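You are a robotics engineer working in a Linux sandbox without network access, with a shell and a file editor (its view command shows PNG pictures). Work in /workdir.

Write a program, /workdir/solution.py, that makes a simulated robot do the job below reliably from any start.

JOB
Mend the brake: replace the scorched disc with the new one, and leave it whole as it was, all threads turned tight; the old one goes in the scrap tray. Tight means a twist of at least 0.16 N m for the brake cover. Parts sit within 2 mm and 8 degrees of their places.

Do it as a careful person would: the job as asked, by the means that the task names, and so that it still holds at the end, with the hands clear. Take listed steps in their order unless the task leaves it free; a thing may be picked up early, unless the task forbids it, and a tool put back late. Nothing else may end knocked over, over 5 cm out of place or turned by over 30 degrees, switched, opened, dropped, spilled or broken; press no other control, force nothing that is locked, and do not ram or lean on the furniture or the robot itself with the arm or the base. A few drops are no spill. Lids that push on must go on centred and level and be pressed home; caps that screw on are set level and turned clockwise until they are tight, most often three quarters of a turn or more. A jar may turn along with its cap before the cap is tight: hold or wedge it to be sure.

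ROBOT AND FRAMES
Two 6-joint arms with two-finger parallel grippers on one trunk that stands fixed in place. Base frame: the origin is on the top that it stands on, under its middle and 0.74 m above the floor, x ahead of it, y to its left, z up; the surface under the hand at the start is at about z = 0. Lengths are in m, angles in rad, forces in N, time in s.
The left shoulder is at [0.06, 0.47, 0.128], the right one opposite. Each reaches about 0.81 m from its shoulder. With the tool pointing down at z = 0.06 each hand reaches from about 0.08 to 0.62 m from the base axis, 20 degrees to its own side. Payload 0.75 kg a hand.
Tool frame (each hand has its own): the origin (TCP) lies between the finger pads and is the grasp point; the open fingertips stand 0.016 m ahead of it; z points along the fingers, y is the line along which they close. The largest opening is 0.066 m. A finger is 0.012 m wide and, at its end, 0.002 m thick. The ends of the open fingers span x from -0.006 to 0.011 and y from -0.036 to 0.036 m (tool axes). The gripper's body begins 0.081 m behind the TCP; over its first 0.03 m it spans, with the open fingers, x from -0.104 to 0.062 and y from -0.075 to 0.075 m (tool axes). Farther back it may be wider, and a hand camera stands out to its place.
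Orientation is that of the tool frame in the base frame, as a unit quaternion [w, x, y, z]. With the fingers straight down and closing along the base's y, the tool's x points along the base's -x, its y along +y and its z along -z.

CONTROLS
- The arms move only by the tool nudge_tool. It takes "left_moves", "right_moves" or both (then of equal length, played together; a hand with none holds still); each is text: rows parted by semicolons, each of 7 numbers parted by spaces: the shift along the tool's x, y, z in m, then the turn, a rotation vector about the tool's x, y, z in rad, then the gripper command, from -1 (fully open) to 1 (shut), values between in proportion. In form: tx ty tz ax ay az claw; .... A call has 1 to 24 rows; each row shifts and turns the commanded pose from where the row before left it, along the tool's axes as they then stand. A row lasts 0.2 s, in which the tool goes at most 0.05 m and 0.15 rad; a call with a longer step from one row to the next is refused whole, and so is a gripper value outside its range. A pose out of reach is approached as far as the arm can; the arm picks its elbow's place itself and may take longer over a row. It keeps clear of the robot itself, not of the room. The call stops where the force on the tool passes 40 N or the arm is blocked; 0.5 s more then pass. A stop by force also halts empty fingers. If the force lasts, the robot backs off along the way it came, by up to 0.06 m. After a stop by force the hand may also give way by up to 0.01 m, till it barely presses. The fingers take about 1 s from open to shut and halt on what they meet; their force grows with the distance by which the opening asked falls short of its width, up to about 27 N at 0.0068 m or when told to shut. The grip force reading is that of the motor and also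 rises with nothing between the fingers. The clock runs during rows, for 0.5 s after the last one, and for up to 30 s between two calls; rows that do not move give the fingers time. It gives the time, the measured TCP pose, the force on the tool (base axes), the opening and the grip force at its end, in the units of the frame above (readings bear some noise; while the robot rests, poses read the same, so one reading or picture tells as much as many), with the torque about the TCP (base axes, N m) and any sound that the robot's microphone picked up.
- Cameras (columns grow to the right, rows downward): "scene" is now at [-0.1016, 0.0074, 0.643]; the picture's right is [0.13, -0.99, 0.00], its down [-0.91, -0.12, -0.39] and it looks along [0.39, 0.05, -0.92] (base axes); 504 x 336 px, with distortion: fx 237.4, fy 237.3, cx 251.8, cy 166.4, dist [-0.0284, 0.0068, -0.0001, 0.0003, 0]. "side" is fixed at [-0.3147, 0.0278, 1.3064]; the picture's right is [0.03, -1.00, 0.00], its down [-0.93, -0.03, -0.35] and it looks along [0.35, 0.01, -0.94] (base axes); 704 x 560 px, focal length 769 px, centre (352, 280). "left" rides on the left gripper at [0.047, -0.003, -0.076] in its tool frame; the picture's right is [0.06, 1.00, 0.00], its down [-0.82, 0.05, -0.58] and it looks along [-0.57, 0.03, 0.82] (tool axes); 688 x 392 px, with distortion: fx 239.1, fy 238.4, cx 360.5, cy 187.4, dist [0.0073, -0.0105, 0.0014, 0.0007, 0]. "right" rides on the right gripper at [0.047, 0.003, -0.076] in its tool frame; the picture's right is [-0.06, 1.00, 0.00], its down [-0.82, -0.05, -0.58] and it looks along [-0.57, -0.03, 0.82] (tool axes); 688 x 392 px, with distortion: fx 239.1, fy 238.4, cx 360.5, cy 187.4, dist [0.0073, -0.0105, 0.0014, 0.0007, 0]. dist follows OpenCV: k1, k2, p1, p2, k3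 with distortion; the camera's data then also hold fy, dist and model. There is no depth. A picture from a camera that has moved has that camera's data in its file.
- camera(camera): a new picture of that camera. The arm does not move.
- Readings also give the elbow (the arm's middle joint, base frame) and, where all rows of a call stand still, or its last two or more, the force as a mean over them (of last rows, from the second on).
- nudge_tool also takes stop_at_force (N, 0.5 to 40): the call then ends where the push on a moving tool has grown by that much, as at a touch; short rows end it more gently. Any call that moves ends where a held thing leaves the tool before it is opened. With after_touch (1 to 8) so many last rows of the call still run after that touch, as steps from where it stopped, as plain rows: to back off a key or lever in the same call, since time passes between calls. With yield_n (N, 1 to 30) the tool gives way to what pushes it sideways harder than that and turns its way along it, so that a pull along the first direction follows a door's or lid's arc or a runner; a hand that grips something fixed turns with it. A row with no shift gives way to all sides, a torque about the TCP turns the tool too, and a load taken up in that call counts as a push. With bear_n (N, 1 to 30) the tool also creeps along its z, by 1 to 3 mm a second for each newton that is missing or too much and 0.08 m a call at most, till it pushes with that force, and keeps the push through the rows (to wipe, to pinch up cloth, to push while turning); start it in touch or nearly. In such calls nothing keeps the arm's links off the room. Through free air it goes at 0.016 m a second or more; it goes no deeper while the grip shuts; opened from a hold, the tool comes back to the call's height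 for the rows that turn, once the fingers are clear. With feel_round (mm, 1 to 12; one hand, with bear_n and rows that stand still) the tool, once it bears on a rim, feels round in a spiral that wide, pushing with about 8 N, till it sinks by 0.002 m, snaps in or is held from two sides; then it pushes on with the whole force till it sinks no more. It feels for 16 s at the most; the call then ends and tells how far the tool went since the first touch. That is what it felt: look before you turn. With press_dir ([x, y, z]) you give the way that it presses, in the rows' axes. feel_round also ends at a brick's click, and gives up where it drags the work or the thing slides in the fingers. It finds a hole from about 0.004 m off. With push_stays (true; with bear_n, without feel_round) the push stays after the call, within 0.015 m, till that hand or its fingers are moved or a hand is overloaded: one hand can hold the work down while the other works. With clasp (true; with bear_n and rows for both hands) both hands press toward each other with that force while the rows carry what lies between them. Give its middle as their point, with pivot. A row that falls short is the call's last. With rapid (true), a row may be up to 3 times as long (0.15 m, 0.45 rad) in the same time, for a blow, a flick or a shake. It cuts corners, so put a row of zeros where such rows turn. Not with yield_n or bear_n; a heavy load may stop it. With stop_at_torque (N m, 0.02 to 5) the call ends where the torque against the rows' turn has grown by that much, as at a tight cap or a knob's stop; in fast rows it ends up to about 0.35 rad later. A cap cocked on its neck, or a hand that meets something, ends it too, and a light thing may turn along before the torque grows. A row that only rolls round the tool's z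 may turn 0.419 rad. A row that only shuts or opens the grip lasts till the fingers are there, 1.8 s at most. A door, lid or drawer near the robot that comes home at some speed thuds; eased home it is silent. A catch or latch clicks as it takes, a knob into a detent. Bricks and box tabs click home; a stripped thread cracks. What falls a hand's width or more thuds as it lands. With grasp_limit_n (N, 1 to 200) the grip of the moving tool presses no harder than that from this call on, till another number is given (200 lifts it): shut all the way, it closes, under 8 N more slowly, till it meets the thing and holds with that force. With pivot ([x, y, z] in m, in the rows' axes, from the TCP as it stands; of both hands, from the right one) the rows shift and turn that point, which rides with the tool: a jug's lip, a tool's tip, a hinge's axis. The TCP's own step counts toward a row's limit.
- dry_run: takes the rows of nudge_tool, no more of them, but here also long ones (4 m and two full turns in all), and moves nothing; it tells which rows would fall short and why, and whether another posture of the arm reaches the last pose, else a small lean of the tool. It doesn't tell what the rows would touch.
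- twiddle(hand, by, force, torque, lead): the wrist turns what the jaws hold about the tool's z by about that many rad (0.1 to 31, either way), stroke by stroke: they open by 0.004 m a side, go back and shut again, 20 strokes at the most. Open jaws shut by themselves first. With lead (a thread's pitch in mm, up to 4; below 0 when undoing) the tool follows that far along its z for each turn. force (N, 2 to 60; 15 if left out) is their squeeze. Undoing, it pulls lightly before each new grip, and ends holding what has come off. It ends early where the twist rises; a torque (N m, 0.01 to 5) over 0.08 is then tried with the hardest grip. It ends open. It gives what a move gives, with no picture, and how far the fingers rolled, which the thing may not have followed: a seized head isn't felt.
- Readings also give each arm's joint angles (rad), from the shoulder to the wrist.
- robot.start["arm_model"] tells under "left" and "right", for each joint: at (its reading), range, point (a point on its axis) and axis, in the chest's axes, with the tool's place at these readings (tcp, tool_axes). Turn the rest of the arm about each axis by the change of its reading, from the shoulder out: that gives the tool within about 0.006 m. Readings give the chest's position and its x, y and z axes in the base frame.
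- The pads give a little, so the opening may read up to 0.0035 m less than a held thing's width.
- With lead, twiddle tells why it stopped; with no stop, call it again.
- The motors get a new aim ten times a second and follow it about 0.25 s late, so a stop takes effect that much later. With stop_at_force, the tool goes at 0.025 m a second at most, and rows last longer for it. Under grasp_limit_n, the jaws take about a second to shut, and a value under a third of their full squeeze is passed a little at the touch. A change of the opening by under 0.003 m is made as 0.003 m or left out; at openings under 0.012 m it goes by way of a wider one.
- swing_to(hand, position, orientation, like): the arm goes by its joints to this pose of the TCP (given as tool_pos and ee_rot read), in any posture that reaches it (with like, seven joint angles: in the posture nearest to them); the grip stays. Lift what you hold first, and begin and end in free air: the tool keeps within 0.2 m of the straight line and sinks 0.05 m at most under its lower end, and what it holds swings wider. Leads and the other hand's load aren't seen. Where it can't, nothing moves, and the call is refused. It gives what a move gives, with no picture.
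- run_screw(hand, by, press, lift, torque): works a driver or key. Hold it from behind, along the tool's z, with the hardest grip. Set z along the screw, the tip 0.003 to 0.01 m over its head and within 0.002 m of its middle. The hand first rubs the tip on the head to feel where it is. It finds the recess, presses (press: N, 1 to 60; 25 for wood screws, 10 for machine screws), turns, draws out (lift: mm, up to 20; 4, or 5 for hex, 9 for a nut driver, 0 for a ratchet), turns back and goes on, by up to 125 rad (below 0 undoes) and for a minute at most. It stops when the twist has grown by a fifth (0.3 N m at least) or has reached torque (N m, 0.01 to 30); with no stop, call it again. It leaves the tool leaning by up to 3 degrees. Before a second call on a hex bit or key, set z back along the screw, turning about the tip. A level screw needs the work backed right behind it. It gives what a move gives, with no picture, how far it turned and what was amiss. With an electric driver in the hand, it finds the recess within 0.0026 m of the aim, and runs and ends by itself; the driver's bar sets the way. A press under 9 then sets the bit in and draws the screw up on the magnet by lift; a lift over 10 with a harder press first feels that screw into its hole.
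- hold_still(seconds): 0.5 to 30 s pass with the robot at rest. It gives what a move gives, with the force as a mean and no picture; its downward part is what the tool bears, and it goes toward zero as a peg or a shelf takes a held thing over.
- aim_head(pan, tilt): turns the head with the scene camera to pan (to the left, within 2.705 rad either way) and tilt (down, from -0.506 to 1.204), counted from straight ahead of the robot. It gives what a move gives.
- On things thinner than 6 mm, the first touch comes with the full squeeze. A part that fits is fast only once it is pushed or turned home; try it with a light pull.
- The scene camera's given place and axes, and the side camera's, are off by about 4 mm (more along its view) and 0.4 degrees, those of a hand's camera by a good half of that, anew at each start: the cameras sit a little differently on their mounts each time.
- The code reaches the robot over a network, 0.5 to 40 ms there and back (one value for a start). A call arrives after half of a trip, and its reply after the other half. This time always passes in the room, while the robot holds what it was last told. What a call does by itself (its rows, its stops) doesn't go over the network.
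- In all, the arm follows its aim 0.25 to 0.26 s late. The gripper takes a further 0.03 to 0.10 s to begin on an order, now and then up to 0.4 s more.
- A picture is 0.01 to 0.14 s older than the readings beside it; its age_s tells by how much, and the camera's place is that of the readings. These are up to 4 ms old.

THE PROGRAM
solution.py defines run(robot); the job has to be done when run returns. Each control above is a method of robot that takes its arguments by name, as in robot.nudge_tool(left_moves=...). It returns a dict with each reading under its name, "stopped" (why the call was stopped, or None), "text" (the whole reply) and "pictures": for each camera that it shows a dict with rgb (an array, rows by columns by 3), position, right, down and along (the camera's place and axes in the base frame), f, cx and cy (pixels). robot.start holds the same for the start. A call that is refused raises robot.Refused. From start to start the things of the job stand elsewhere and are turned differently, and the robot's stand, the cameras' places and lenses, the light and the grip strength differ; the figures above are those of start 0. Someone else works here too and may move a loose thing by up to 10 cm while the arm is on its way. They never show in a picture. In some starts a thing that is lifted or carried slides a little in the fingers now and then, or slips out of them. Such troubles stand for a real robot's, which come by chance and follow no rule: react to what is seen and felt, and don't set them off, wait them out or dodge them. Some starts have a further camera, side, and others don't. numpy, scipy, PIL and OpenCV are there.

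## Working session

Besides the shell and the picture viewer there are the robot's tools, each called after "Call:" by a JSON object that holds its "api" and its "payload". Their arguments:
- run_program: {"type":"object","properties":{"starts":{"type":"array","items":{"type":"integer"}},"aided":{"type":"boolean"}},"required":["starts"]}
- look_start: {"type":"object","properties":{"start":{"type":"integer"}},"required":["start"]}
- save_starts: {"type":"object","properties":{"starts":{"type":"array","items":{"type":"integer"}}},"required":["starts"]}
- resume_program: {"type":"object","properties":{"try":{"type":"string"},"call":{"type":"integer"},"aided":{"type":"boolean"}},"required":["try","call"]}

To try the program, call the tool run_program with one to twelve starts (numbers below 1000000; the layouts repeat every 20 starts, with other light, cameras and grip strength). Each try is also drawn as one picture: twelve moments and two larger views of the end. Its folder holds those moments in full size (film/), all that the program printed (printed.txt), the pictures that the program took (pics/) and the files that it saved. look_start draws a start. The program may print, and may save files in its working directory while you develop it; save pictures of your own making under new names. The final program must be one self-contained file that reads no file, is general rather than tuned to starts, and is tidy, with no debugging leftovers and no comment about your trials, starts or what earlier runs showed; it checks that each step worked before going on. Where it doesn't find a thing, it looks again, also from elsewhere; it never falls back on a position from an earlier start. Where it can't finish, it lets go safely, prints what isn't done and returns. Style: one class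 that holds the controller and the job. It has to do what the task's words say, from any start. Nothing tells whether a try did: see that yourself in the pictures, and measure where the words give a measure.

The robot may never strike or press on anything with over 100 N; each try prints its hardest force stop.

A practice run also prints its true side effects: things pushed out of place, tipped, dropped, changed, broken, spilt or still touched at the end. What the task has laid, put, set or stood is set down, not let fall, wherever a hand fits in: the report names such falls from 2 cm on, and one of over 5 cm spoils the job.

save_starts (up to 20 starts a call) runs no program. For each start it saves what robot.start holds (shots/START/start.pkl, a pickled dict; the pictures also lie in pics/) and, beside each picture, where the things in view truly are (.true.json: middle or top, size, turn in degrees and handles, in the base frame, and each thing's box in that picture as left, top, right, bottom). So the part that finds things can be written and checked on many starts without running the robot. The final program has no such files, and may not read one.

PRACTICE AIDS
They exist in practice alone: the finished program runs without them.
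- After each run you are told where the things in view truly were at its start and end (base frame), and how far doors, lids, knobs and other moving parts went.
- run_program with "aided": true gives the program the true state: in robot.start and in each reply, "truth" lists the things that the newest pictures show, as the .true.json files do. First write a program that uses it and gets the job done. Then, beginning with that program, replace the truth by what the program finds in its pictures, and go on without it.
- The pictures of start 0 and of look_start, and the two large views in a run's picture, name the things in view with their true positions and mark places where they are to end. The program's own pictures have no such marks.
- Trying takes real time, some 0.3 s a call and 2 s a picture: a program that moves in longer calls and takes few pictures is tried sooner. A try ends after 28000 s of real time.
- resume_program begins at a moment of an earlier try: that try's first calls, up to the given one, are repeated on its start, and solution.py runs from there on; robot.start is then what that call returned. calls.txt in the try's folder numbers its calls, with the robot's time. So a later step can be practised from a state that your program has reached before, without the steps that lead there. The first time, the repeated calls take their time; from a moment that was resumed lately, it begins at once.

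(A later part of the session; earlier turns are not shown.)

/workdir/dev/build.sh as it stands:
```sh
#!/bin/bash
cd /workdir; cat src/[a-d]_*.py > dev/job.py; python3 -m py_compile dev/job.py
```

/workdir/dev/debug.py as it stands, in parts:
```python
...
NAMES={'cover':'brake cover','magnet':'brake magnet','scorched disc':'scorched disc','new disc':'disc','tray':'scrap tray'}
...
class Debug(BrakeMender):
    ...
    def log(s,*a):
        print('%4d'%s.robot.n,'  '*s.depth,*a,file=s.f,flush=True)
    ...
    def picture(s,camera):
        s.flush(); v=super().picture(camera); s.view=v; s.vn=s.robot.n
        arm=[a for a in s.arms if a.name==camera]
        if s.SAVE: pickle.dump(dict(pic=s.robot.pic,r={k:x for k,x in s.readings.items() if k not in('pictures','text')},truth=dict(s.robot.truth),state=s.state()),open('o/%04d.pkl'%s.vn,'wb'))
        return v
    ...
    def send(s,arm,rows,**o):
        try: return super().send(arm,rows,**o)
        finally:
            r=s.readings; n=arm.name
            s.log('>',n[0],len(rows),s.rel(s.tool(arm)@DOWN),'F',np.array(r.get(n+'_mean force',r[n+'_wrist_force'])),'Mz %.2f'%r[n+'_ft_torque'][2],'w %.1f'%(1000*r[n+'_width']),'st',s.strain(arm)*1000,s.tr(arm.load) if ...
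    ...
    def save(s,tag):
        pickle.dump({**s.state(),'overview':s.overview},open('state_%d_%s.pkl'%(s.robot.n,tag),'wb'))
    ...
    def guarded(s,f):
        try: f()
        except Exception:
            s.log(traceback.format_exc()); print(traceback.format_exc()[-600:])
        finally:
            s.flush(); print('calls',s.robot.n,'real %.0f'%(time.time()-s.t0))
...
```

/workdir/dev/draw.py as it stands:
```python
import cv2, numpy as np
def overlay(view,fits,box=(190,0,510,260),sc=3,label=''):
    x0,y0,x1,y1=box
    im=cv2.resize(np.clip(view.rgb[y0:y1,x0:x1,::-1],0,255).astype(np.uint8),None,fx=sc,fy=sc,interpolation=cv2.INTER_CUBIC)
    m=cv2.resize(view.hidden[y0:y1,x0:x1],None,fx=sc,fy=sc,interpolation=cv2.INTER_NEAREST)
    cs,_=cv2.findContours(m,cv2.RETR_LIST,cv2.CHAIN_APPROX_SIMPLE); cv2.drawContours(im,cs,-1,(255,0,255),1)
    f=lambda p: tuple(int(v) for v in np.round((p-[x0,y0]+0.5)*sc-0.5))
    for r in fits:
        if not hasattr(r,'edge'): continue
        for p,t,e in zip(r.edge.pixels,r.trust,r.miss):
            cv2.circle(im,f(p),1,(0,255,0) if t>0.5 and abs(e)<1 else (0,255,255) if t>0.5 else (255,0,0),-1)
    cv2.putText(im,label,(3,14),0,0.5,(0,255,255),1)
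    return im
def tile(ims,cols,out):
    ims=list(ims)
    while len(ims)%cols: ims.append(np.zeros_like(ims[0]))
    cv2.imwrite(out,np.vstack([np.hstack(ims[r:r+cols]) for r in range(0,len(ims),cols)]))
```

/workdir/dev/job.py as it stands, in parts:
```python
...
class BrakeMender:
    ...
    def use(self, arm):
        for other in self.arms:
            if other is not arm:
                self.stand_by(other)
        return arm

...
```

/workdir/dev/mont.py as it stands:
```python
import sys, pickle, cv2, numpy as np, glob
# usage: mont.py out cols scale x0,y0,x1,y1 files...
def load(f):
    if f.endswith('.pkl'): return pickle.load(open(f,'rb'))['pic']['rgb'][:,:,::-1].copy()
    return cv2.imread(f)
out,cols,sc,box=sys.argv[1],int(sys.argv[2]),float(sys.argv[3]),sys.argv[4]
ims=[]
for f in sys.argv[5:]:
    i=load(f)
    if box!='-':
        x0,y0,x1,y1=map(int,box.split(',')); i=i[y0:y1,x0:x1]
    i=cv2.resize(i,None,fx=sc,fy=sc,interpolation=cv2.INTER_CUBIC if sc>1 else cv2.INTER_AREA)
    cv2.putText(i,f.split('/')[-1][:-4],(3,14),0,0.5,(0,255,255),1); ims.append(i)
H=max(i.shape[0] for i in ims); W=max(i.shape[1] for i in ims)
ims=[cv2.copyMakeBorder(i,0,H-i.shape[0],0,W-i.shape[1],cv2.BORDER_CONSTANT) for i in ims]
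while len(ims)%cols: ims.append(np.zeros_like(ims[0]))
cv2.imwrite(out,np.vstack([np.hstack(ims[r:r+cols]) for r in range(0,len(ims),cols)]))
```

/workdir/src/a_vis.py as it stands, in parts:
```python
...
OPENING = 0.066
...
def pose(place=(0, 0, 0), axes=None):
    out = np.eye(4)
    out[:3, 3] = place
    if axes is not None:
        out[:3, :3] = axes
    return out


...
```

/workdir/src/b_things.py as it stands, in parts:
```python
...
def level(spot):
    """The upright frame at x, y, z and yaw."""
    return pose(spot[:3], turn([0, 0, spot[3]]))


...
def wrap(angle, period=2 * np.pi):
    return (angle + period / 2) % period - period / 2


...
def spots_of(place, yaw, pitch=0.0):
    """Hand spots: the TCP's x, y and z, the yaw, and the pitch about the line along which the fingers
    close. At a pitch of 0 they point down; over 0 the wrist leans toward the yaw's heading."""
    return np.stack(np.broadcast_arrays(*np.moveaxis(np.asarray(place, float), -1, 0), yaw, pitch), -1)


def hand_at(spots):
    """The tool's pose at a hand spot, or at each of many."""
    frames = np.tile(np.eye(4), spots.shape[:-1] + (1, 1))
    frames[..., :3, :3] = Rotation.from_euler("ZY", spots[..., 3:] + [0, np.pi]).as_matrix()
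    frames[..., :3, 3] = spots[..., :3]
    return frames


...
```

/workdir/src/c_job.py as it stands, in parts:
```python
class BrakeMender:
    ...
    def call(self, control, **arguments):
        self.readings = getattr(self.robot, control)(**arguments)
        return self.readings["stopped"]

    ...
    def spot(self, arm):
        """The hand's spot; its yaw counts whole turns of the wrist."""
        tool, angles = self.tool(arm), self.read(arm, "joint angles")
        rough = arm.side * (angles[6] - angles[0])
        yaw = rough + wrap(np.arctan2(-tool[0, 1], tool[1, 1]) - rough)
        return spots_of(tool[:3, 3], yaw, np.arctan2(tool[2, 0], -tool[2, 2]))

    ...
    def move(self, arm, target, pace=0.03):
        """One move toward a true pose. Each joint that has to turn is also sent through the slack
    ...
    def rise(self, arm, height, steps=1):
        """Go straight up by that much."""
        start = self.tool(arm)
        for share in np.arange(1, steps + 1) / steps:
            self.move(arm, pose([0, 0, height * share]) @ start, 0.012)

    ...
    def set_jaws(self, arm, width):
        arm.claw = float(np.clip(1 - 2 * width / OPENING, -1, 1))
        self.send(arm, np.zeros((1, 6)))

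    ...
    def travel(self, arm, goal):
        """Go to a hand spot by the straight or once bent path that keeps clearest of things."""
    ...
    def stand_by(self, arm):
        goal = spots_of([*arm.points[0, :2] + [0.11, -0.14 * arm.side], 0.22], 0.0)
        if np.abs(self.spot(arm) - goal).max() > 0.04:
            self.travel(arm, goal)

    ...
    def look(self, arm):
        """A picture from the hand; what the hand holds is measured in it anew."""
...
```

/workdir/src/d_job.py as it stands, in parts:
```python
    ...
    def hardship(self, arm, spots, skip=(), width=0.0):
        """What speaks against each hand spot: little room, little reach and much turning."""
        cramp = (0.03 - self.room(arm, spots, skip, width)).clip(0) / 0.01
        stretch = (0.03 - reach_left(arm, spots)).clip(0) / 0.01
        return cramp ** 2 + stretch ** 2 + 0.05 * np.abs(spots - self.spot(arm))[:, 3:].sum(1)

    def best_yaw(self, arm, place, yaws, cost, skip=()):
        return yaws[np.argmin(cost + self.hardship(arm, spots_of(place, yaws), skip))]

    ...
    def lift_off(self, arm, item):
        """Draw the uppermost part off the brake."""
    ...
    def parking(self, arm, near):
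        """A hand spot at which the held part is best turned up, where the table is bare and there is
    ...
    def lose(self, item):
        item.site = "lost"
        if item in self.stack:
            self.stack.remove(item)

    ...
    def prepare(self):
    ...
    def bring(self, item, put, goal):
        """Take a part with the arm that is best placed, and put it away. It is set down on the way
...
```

```bash
cd /workdir && cat >> dev/t_dry.py <<'EOF'
print()
for r in sorted([r for r in rows if r[0]=='other' and r[3]>0.005],key=lambda r:-r[3])[:30]: print('%.3f %.3f'%r[2:4],r[4],r[5],r[6][27:135])
EOF
python3 dev/t_dry.py | tail -32
```

```text
body 0.009 0.148 left [ 0.08   0.045  0.098 -2.901  0.   ] [-0.089  0.    -0.096  0.015] [-0.006  0.024  0.194]  6: the arm would meet the robot's body; short by 0.004 m and 0.0 rad; no clear posture reac

0.103 0.140 right [ 0.324 -0.34   0.027 -1.96   0.   ] : row 4 (row 4: joint 6 at its end (1 is at the shoulder); short by 0.007 m and 0.105 rad; another posture o
0.038 0.130 left [-0.043  0.148  0.048 -4.361  0.   ]  row 4 (row 4: joint 6 at its end (1 is at the shoulder); short by 0.002 m and 0.07 rad; another posture of 
-0.034 0.115 right [-0.035 -0.051  0.098  4.449  0.223] : row 4, 6 (row 4: joint 6 at its end (1 is at the shoulder); short by 0.004 m and 0.14 rad; no clear postur
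0.083 0.110 right [-0.02  -0.148  0.094  4.387  0.446] : row 4 (row 4: joint 6 at its end (1 is at the shoulder); short by 0.001 m and 0.052 rad; another posture o
0.026 0.091 left [-0.045  0.149  0.08  -4.429 -0.181]  row 4 (row 4: joint 6 at its end (1 is at the shoulder); short by 0.004 m and 0.14 rad; another posture of 
0.004 0.086 left [-0.     0.112  0.085 -4.393  0.   ]  row 4 (row 4: joint 6 at its end (1 is at the shoulder); short by 0.003 m and 0.105 rad; another posture of
0.219 0.086 right [ 0.396 -0.234  0.078 -2.044  0.   ] : row 4, 5 (row 4: joint 6 at its end (1 is at the shoulder); short by 0.014 m and 0.175 rad; another postur
-0.016 0.080 right [ 0.    -0.092  0.05   4.408  0.   ] : row 4 (row 4: joint 6 at its end (1 is at the shoulder); short by 0.003 m and 0.122 rad; another posture o
-0.033 0.079 left [-0.054  0.12   0.079 -4.375 -0.616]  row 4, 6 (row 4: joint 6 at its end (1 is at the shoulder); short by 0.004 m and 0.122 rad; no clear postur
0.012 0.078 right [ 0.244 -0.428  0.052 -2.241 -0.185] : row 4, 5 (row 4: joint 6 at its end (1 is at the shoulder); short by 0.024 m and 0.384 rad; another postur
-0.033 0.078 right [-0.035 -0.109  0.079  4.372 -0.406] : row 4 (row 4: joint 6 at its end (1 is at the shoulder); short by 0.003 m and 0.105 rad; another posture o
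0.014 0.074 right [-0.008 -0.135  0.023  4.392 -0.143] : row 4 (row 4: joint 6 at its end (1 is at the shoulder); short by 0.003 m and 0.105 rad; another posture o
0.010 0.068 right [ 0.026 -0.121  0.05   4.397  0.   ] : row 4 (row 4: joint 6 at its end (1 is at the shoulder); short by 0.003 m and 0.105 rad; another posture o
-0.025 0.063 right [ 0.004 -0.08   0.09   4.37  -0.343] : row 4, 6 (row 4: joint 6 at its end (1 is at the shoulder); short by 0.003 m and 0.105 rad; no clear postu
-0.019 0.058 left [ 0.039  0.079  0.06  -4.391  0.   ]  row 4 (row 4: joint 6 at its end (1 is at the shoulder); short by 0.003 m and 0.105 rad; another posture of
-0.020 0.055 right [0.086 0.041 0.07  2.517 0.197] : row 5 (row 5: the arm is stretched; short by 0.006 m and 0.0 rad; another posture of the arm reaches the l
0.001 0.052 left [ 0.008  0.146  0.044 -4.354 -0.427]  row 4 (row 4: joint 6 at its end (1 is at the shoulder); short by 0.003 m and 0.105 rad; another posture of
0.055 0.049 left [ 0.115 -0.051  0.067 -3.116 -0.712]  row 5 (row 5: the arm is stretched; short by 0.022 m and 0.0 rad; another posture of the arm reaches the la
-0.015 0.048 left [-0.043  0.084  0.041  1.072  0.238]  row 5 (row 5: joint 6 at its end (1 is at the shoulder); short by 0.029 m and 0.0 rad; another posture of t
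0.007 0.048 right [ 0.261 -0.416  0.024 -2.317  0.124] : row 4, 5 (row 4: joint 6 at its end (1 is at the shoulder); short by 0.027 m and 0.419 rad; another postur
0.005 0.048 left [ 0.111 -0.058  0.066 -2.464  0.093]  row 5 (row 5: the arm is stretched; short by 0.008 m and 0.0 rad; another posture of the arm reaches the la
0.021 0.047 right [ 0.252 -0.395  0.048 -2.442  0.   ] : row 4, 5 (row 4: joint 6 at its end (1 is at the shoulder); short by 0.033 m and 0.559 rad; another postur
0.013 0.045 left [ 0.052  0.124  0.022 -4.416  0.   ]  row 4, 5 (row 4: joint 6 at its end (1 is at the shoulder); short by 0.004 m and 0.14 rad; another posture 
0.034 0.040 left [ 0.072  0.143  0.022 -4.374  0.   ]  row 4 (row 4: joint 6 at its end (1 is at the shoulder); short by 0.003 m and 0.07 rad; another posture of 
-0.020 0.038 left [ 0.082  0.027  0.098 -4.372  0.   ]  row 4, 5 (row 4: joint 6 at its end (1 is at the shoulder); short by 0.002 m and 0.07 rad; another posture 
0.018 0.034 right [ 0.119  0.034  0.079  4.293 -0.233] : row 5 (row 5: the arm is stretched; short by 0.006 m and 0.0 rad; another posture of the arm reaches the l
-0.025 0.033 left [ 0.077  0.031  0.063 -4.403  0.   ]  row 4, 5 (row 4: joint 6 at its end (1 is at the shoulder); short by 0.003 m and 0.122 rad; another posture
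-0.028 0.031 left [-0.027  0.085  0.051  1.082  0.   ]  row 5 (row 5: joint 6 at its end (1 is at the shoulder); short by 0.013 m and 0.0 rad; another posture of t
-0.017 0.029 left [ 0.104 -0.013  0.037 -4.364  0.   ]  row 4, 5 (row 4: joint 6 at its end (1 is at the shoulder); short by 0.002 m and 0.07 rad; another posture 
0.066 0.029 right [0.145 0.066 0.054 0.743 0.127] : row 5 (row 5: the arm is stretched; short by 0.011 m and 0.0 rad; another posture of the arm reaches the l
```

```bash
cd /workdir && sed -i '/^DOWN = /d' src/a_vis.py && dev/build.sh && sed -i 's/^NAMES=/DOWN=np.diag([-1.0,1,-1,1])\nNAMES=/' dev/debug.py && cat > dev/tip.py <<'EOF'
from debug import *
class Tipper(Debug):
    def tumble(s,arm,pitch,near=None,z=0.085):
        """practice only: turn the hand over and drop what it holds"""
        item=arm.load; arm.square=True
        sp=s.parking(arm,s.brake.pose[:2,3]+[-0.03,0.2*arm.side] if near is None else near)
        yaws=np.radians(np.arange(-270,270,15.))
        c=spots_of([*sp[:2],z],yaws,pitch)
        g=c[np.argmin(s.hardship(arm,c)+s.hardship(arm,c*[1,1,1,1,0.5]))]
        up=g*[1,1,1,1,0]+[0,0,0.03,0,0]
        s.travel(arm,up); s.move(arm,hand_at((up+g)/2)); s.move(arm,hand_at(g)); s.move(arm,hand_at(g))
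        arm.load=None; s.set_jaws(arm,OPENING); s.send(arm,np.zeros((3,6)))
        s.move(arm,hand_at((up+g)/2+[0,0,0.02,0,0])); s.move(arm,hand_at(up+[0,0,0.02,0,0]))
        s.lose(item); item.pose=level([*item.pose[:2,3],0,0])
    def shoot(s,arm,item):
        for k in range(2):
            s.look(arm); t=s.robot.truth.get(NAMES[item.name])
        s.log('TRUTH',t)
        c=np.array(t['centre'])
        if np.hypot(*(c-item.pose[:3,3])[:2])>0.2: return
        y0=s.spot(arm)[3]
        for h,dy in ((0.11,0),(0.075,1.5),(0.055,-1.5)):
            yaws=y0+dy+np.radians(np.arange(-360,360,15.)); pl=c+[0,0,h]
            y=s.best_yaw(arm,pl,yaws,wrap(yaws-y0-dy)**2)
            s.travel(arm,spots_of(pl,y)); s.look(arm); s.log('SHOT',item.name,s.robot.truth.get(NAMES[item.name]))
        item.pose=level([*c[:2],0,0]); item.site='table'
        s.rise(arm,0.04)
    def collect(s,pitch,grab):
        s.prepare()
        for item in (s.new_disc,s.cover,s.magnet,s.old_disc):
            if item is s.new_disc:
                s.bring(item,None,s.brake); arm=[a for a in s.arms if a.load][0]
            else:
                arm=s.use(s.arms[int(item is not s.magnet)]); s.lift_off(arm,item)
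            s.tumble(arm,pitch); s.shoot(arm,item)
        for a in s.arms: s.stand_by(a)
        s.call('aim_head',pan=0,tilt=1.15); s.picture('scene'); s.log('SHOT head')
        s.save('end')
EOF
cat > solution.py <<'EOF'
import sys; sys.path.insert(0,'/workdir/dev')
from tip import *
def run(robot):
    d=Tipper(robot); k=int(abs(robot.start['left_tool_pos'][0])*1e4)%3
    d.guarded(lambda: d.collect(np.radians([-80,-95,-110][k]),0))
EOF
```

```text
(no output)
```

Call:
{"api": "run_program", "payload": {"starts": [43,44,45,46,47,48], "aided": true}}

```text
start 43: the program ran to its end; ended at 267 s after 196 calls; force stops 0; side effects: none; picture: runs/024_start43/film.png
truly, at the start (base frame, m): disc middle [0.262, 0.269, 0.011], turned -150.0 degrees; brake cover middle [0.205, 0.07, 0.086], turned -90.0 degrees; brake tray top [0.162, -0.138, 0.004], turned -76.0 degrees; brake leaflet middle [0.468, 0.037, 0.133], turned -96.0 degrees; scrap tray middle [0.162, -0.138, 0.014], turned -76.0 degrees
truly, at the end (base frame, m): disc middle [0.234, 0.291, 0.011], turned -135.0 degrees; brake magnet middle [0.116, 0.232, 0.026], turned -88.0 degrees; brake cover middle [0.016, -0.198, 0.032], turned -115.0 degrees; scorched disc middle [0.181, -0.274, 0.011], turned 94.0 degrees; brake tray top [0.162, -0.138, 0.004], turned -76.0 degrees; scrap tray middle [0.162, -0.138, 0.014], turned -76.0 degrees; brake leaflet middle [0.468, 0.037, 0.133], turned -96.0 degrees
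calls 196 real 178

start 44: the program ran to its end; ended at 277 s after 205 calls; force stops 0; side effects: none; picture: runs/024_start44/film.png
truly, at the start (base frame, m): disc middle [0.199, 0.181, 0.011], turned 51.0 degrees; brake cover middle [0.205, -0.03, 0.086], turned -90.0 degrees; brake tray top [0.096, -0.163, 0.004], turned -112.0 degrees; brake leaflet middle [0.422, -0.032, 0.133], turned -91.0 degrees; scrap tray middle [0.096, -0.163, 0.014], turned -112.0 degrees
truly, at the end (base frame, m): disc middle [0.226, 0.118, 0.011], turned 52.0 degrees; brake magnet middle [0.01, 0.173, 0.014], turned -96.0 degrees; brake cover middle [0.252, -0.267, 0.032], turned -125.0 degrees; scorched disc middle [0.15, -0.302, 0.011], turned -97.0 degrees; brake tray top [0.096, -0.163, 0.004], turned -112.0 degrees; scrap tray middle [0.096, -0.163, 0.014], turned -112.0 degrees; brake leaflet middle [0.422, -0.032, 0.133], turned -91.0 degrees
calls 205 real 183

start 45: the program ran to its end; ended at 159 s after 112 calls; force stops 1, the hardest at 46 N; side effects: brake cover is still touched; picture: runs/024_start45/film.png
truly, at the start (base frame, m): disc middle [0.155, 0.197, 0.011], turned -177.0 degrees; brake cover middle [0.155, -0.03, 0.086], turned -90.0 degrees; brake tray top [0.201, -0.293, 0.004], turned -89.0 degrees; brake leaflet middle [0.428, 0.029, 0.133], turned -104.0 degrees; scrap tray middle [0.201, -0.293, 0.014], turned -89.0 degrees
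truly, at the end (base frame, m): disc middle [0.172, 0.181, 0.011], turned 159.0 degrees; brake magnet middle [0.155, -0.03, 0.079], turned -90.0 degrees; brake cover middle [0.074, -0.244, 0.092], turned -90.0 degrees; scorched disc middle [0.155, -0.03, 0.072], turned -90.0 degrees; brake tray top [0.201, -0.293, 0.004], turned -89.0 degrees; scrap tray middle [0.201, -0.293, 0.014], turned -89.0 degrees; brake leaflet middle [0.428, 0.029, 0.133], turned -104.0 degrees
/job.py", line 666, in move
    self.shift_joints(arm, wanted - arm.play, pace)
    ~~~~~~~~~~~~~~~~~^^^^^^^^^^^^^^^^^^^^^^^^^^^^^^
  File "/workdir/dev/debug.py", line 60, in shift_joints
    super().shift_joints(arm,change,pace)
    ~~~~~~~~~~~~~~~~~~~~^^^^^^^^^^^^^^^^^
  File "/workdir/dev/job.py", line 649, in shift_joints
    raise RuntimeError(f"the {arm.name} arm was stopped: {stopped}")
RuntimeError: the right arm was stopped: stopped in row 9 (right hand): the force on the tool passed its limit at 46 N (the readings are from after the stop); the commanded pose is now the measured one

calls 112 real 104

start 46: the program ran to its end; ended at 287 s after 203 calls; force stops 0; side effects: none; picture: runs/024_start46/film.png
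truly, at the start (base frame, m): disc middle [0.221, 0.19, 0.011], turned 70.0 degrees; brake cover middle [0.155, 0.02, 0.086], turned -90.0 degrees; brake tray top [0.175, -0.239, 0.004], turned -95.0 degrees; brake leaflet middle [0.398, -0.015, 0.133], turned -84.0 degrees; scrap tray middle [0.175, -0.239, 0.014], turned -95.0 degrees
truly, at the end (base frame, m): disc middle [0.15, 0.223, 0.011], turned 113.0 degrees; brake magnet middle [-0.023, 0.207, 0.014], turned -144.0 degrees; brake cover middle [0.003, -0.181, 0.032], turned -39.0 degrees; scorched disc middle [0.004, -0.273, 0.011], turned -81.0 degrees; brake tray top [0.175, -0.239, 0.004], turned -95.0 degrees; scrap tray middle [0.175, -0.239, 0.014], turned -95.0 degrees; brake leaflet middle [0.398, -0.015, 0.133], turned -84.0 degrees
calls 203 real 187

start 47: the program ran to its end; ended at 62 s after 37 calls; force stops 0; side effects: none; picture: runs/024_start47/film.png
truly, at the start (base frame, m): disc middle [0.098, 0.172, 0.011], turned -104.0 degrees; brake cover middle [0.205, 0.07, 0.086], turned -90.0 degrees; brake tray top [0.126, -0.131, 0.004], turned -59.0 degrees; brake leaflet middle [0.461, 0.024, 0.133], turned -87.0 degrees; scrap tray middle [0.126, -0.131, 0.014], turned -59.0 degrees
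truly, at the end (base frame, m): disc middle [0.093, 0.252, 0.011], turned -56.0 degrees; brake cover middle [0.205, 0.07, 0.086], turned -90.0 degrees; brake tray top [0.126, -0.131, 0.004], turned -59.0 degrees; scrap tray middle [0.126, -0.131, 0.014], turned -59.0 degrees; brake leaflet middle [0.461, 0.024, 0.133], turned -87.0 degrees
  ~~~~~~~~~~^^^^^^^^^^
  File "/workdir/dev/debug.py", line 89, in f
    r=base(s,*a,**k)
  File "/workdir/dev/job.py", line 1070, in lift_off
    self.unscrew(arm)
    ~~~~~~~~~~~~^^^^^
  File "/workdir/dev/debug.py", line 89, in f
    r=base(s,*a,**k)
  File "/workdir/dev/job.py", line 1099, in unscrew
    low, high = self.stroke(arm)
                ~~~~~~~~~~~^^^^^
  File "/workdir/dev/debug.py", line 89, in f
    r=base(s,*a,**k)
  File "/workdir/dev/job.py", line 1085, in stroke
    raise RuntimeError("there is no room to turn the cover")
RuntimeError: there is no room to turn the cover

calls 37 real 43

start 48: the program ran to its end; ended at 311 s after 224 calls; force stops 0; side effects: none; picture: runs/024_start48/film.png
truly, at the start (base frame, m): disc middle [0.176, 0.234, 0.011], turned -4.0 degrees; brake cover middle [0.155, 0.02, 0.086], turned -90.0 degrees; brake tray top [0.084, -0.242, 0.004], turned -57.0 degrees; brake leaflet middle [0.377, 0.027, 0.133], turned -75.0 degrees; scrap tray middle [0.084, -0.242, 0.014], turned -57.0 degrees
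truly, at the end (base frame, m): disc middle [0.131, 0.236, 0.011], turned -25.0 degrees; brake magnet middle [-0.017, 0.18, 0.014], turned -103.0 degrees; brake cover middle [0.198, -0.148, 0.032], turned 65.0 degrees; scorched disc middle [0.248, -0.32, 0.011], turned 4.0 degrees; brake tray top [0.084, -0.242, 0.004], turned -57.0 degrees; scrap tray middle [0.084, -0.242, 0.014], turned -57.0 degrees; brake leaflet middle [0.377, 0.027, 0.133], turned -75.0 degrees
calls 224 real 199
```

```bash
cd /workdir && for d in runs/024_*; do echo $d; grep "TRUTH" $d/log.txt | sed "s/'size.*'yaw/'yaw/" | cut -c1-170; done; grep -B3 -A3 "46 N" runs/024_start45/log.txt | head -8 | cut -c1-200; grep -n "^ *[0-9]* *>" runs/024_start43/log.txt | sed -n 22,34p | cut -c1-200
```

```text
runs/024_start43
  28  TRUTH {'name': 'disc', 'centre': [0.234, 0.291, 0.011], 'yaw': -135.0, 'tilt': 0, 'foot_top_z': [0.0, 0.021]}
 117  TRUTH {'name': 'brake cover', 'centre': [0.016, -0.198, 0.032], 'yaw': -115.0, 'tilt': 180, 'foot_top_z': [0.0, 0.064]}
 151  TRUTH {'name': 'brake magnet', 'centre': [0.116, 0.232, 0.026], 'yaw': -88.0, 'tilt': 116, 'foot_top_z': [-0.017, 0.068]}
 185  TRUTH {'name': 'scorched disc', 'centre': [0.181, -0.274, 0.011], 'yaw': 94.0, 'tilt': 0, 'foot_top_z': [0.0, 0.021]}
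runs/024_start44
  29  TRUTH {'name': 'disc', 'centre': [0.226, 0.118, 0.011], 'yaw': 52.0, 'tilt': 0, 'foot_top_z': [0.0, 0.021]}
 124  TRUTH {'name': 'brake cover', 'centre': [0.252, -0.267, 0.032], 'yaw': -125.0, 'tilt': 180, 'foot_top_z': [0.0, 0.064]}
 159  TRUTH {'name': 'brake magnet', 'centre': [0.01, 0.173, 0.014], 'yaw': -96.0, 'tilt': 180, 'foot_top_z': [0.0, 0.028]}
 195  TRUTH {'name': 'scorched disc', 'centre': [0.15, -0.302, 0.011], 'yaw': -97.0, 'tilt': 180, 'foot_top_z': [0.0, 0.021]}
runs/024_start45
  28  TRUTH {'name': 'disc', 'centre': [0.172, 0.181, 0.011], 'yaw': 159.0, 'tilt': 0, 'foot_top_z': [0.0, 0.021]}
runs/024_start46
  30  TRUTH {'name': 'disc', 'centre': [0.15, 0.223, 0.011], 'yaw': 113.0, 'tilt': 180, 'foot_top_z': [0.0, 0.021]}
 125  TRUTH {'name': 'brake cover', 'centre': [0.003, -0.181, 0.032], 'yaw': -39.0, 'tilt': 180, 'foot_top_z': [0.0, 0.064]}
 157  TRUTH {'name': 'brake magnet', 'centre': [-0.023, 0.207, 0.014], 'yaw': -144.0, 'tilt': 180, 'foot_top_z': [0.0, 0.028]}
 191  TRUTH {'name': 'scorched disc', 'centre': [0.004, -0.273, 0.011], 'yaw': -81.0, 'tilt': 180, 'foot_top_z': [0.0, 0.021]}
runs/024_start47
  27  TRUTH {'name': 'disc', 'centre': [0.093, 0.252, 0.011], 'yaw': -56.0, 'tilt': 0, 'foot_top_z': [0.0, 0.021]}
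runs/024_start48
  29  TRUTH {'name': 'disc', 'centre': [0.131, 0.236, 0.011], 'yaw': -25.0, 'tilt': 180, 'foot_top_z': [0.0, 0.021]}
 142  TRUTH {'name': 'brake cover', 'centre': [0.198, -0.148, 0.032], 'yaw': 65.0, 'tilt': 180, 'foot_top_z': [0.0, 0.064]}
 176  TRUTH {'name': 'brake magnet', 'centre': [-0.017, 0.18, 0.014], 'yaw': -103.0, 'tilt': 180, 'foot_top_z': [0.0, 0.028]}
 213  TRUTH {'name': 'scorched disc', 'centre': [0.248, -0.32, 0.011], 'yaw': 4.0, 'tilt': 0, 'foot_top_z': [0.0, 0.021]}
 109    > r 18 [-52.9 -99.1 203.7] tilt[-0.1 -0.8] yaw 121.9 F [ 1.1  4.9 -0.1] Mz 0.04 w 42.8 st [-0.  -0.1  4. ] T(100 -129 170 y35.0 t1)  
 110    > r 18 [-107.5 -194.2  115.9] tilt[-0.1 -0.5] yaw -0.8 F [ 1.3  3.5 -0.6] Mz 0.06 w 42.8 st [-0.   1.1  3.2] T(42 -225 82 y-89.0 t1)  
 111  > r 9 [-106.1 -194.9   99.8] tilt[-47.    0.8] yaw -0.4 F [ 0.9 -0.3  1.3] Mz 0.03 w 42.8 st [ 0.  0.  0.] T(71 -242 64 y-89.0 t52)  
 112  > r 9 [-123.5 -192.4   99.4] tilt[ 54.4   0.2] yaw -175.8 F [-1.   0.9  3.1] Mz 0.01 w 42.8 st [ 0.  0.  0.] T(74 -244 92 y-90.0 t106) stopped in row 9 (right hand): the force on the tool passed
 112  Traceback (most recent call last):
  File "/workdir/dev/debug.py", line 78, in guarded
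    try: f()
--
58:  34    > l 13 [  25.8  228.    63.6] tilt[ 0.3 -0.2] yaw -55.5 F [ 0.1  0.2  1.1] Mz 0.08 w 65.5 st [-0.   0.1  0. ]   
60:  36  > l 5 [  23.9  230.2  102.6] tilt[ 0.2 -0. ] yaw -55.5 F [ 0.7  0.4 -3.3] Mz -0.01 w 65.5 st [ 0.  0.  0.]   
62:  37    > l 9 [-37.2 268.1 223.7] tilt[-0.7  0.7] yaw 0.4 F [ 0.4  0.6 -2.1] Mz -0.06 w 65.5 st [ 0.7 -0.8  4.1]   
68:  38        > r 1 [ -28.6 -397.9  218.8] tilt[-0.4 -0.8] yaw 0.8 F [ 0.3  0.5  0.3] Mz -0.03 w 66.0 st [ 0.  0.  0.]   
70:  39          > r 15 [   1.6    3.4  152.9] tilt[-0.2  1.1] yaw -90.4 F [-1.1 -6.3 -1.2] Mz 0.10 w 66.0 st [ 0.  0.  0.]   
74:  41          > r 4 [   1.9    0.4  145. ] tilt[ 0.1  0.6] yaw -91.4 F [  3.7  13.2   2. ] Mz 0.06 w 66.0 st [ 0.  0.  0.]   
83:  43            > r 5 [ -0.5   0.1 121.2] tilt[-0.2  0.1] yaw -91.1 F [  3.2  13.8   1.8] Mz 0.08 w 66.0 st [ 0.  0.  0.]   
85:  44          > r 1 [ -0.1  -0.4 121.6] tilt[-0.2 -0.2] yaw -91.2 F [  4.2  13.1   1.6] Mz 0.20 w 42.8 st [ 0.  0.  0.]   
86:  45      > r 2 [ -0.1  -0.4 121.5] tilt[-0.3 -0.3] yaw -91.2 F [ 2.8  6.4  0.5] Mz 0.16 w 42.8 st [ 0.  0.  0.] T(205 70 86 y-90.0 t0)  
87:  46      > r 15 [ -0.1  -0.4 123. ] tilt[ 0.  -0.4] yaw -119.9 F [ 0.  -1.3  0.6] Mz -0.12 w 42.8 st [ 0.  0.  0.] T(205 70 88 y-118.0 t0)  
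89:  47        > r 2 [ -0.1  -0.4 123. ] tilt[ 0.  0.] yaw -119.7 F [ -1.  -11.8  -4.6] Mz -0.10 w 42.8 st [ 0.  0.  0.] T(205 70 88 y-118.0 t0)  
90:  48        > r 2 [ -0.1  -0.4 123. ] tilt[ 0.  -0.2] yaw -119.4 F [ 0.1 -5.2  0.3] Mz -0.09 w 42.8 st [ 0.  0.  0.] T(205 70 88 y-118.0 t0)  
93:  49        > r 2 [ -0.1  -0.4 123. ] tilt[ 0.  -0.2] yaw -119.4 F [ 2.4  8.   0.3] Mz -0.10 w 42.8 st [ 0.  0.  0.]   
```

View /workdir/runs/024_start43/film.png

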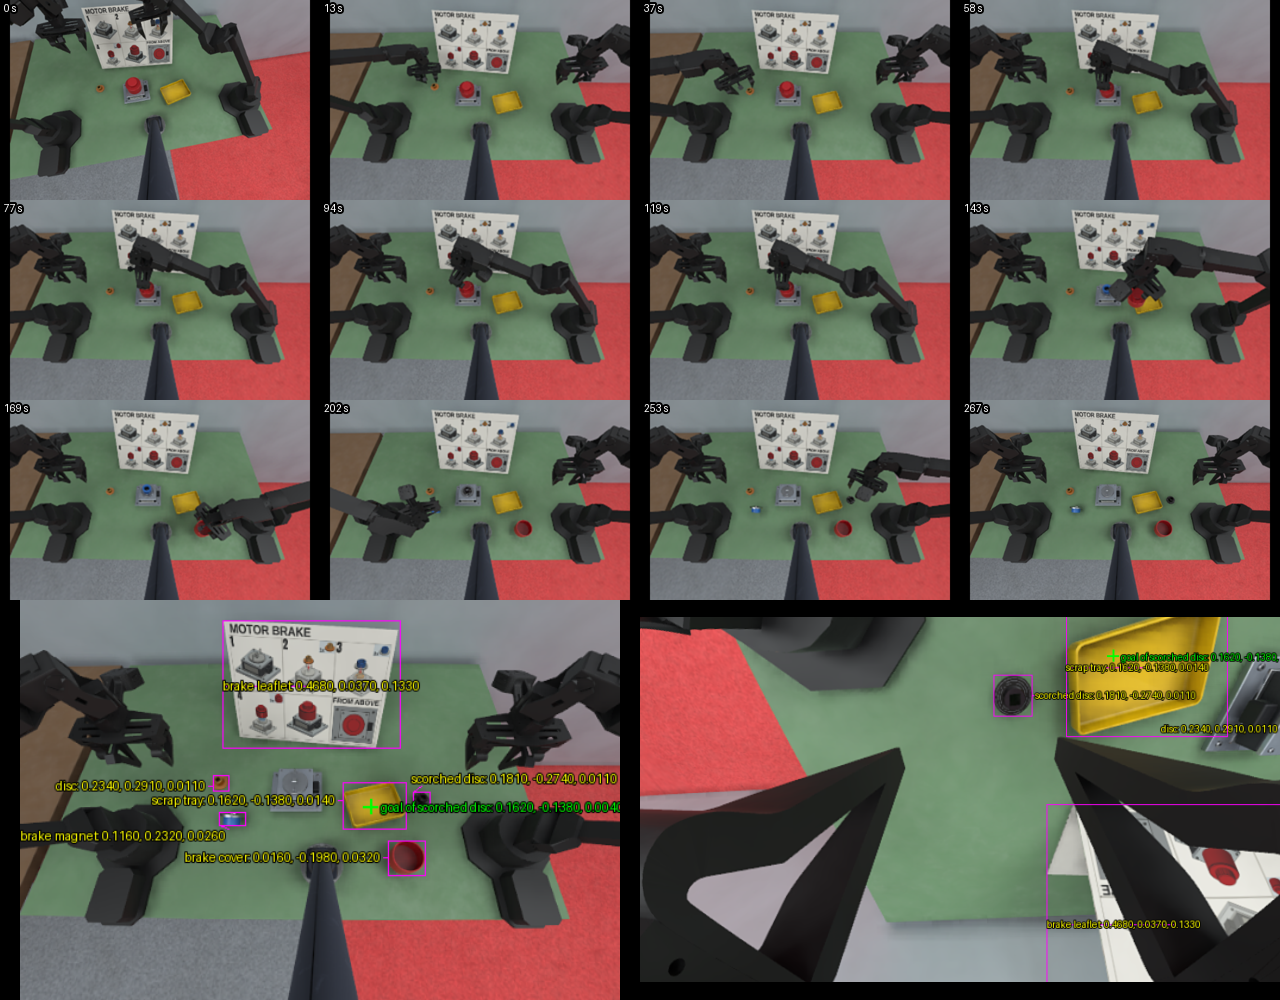

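```bash
cd /workdir && F=""; for d in runs/024_start43 runs/024_start46; do for n in $(grep "SHOT" $d/log.txt | grep -v head | awk '{print $1}'); do F="$F $d/o/$(printf %04d $n).pkl"; done; done; python3 dev/mont.py v/m.png 6 1.25 240,0,480,200 $F
```

```text
(no output)
```

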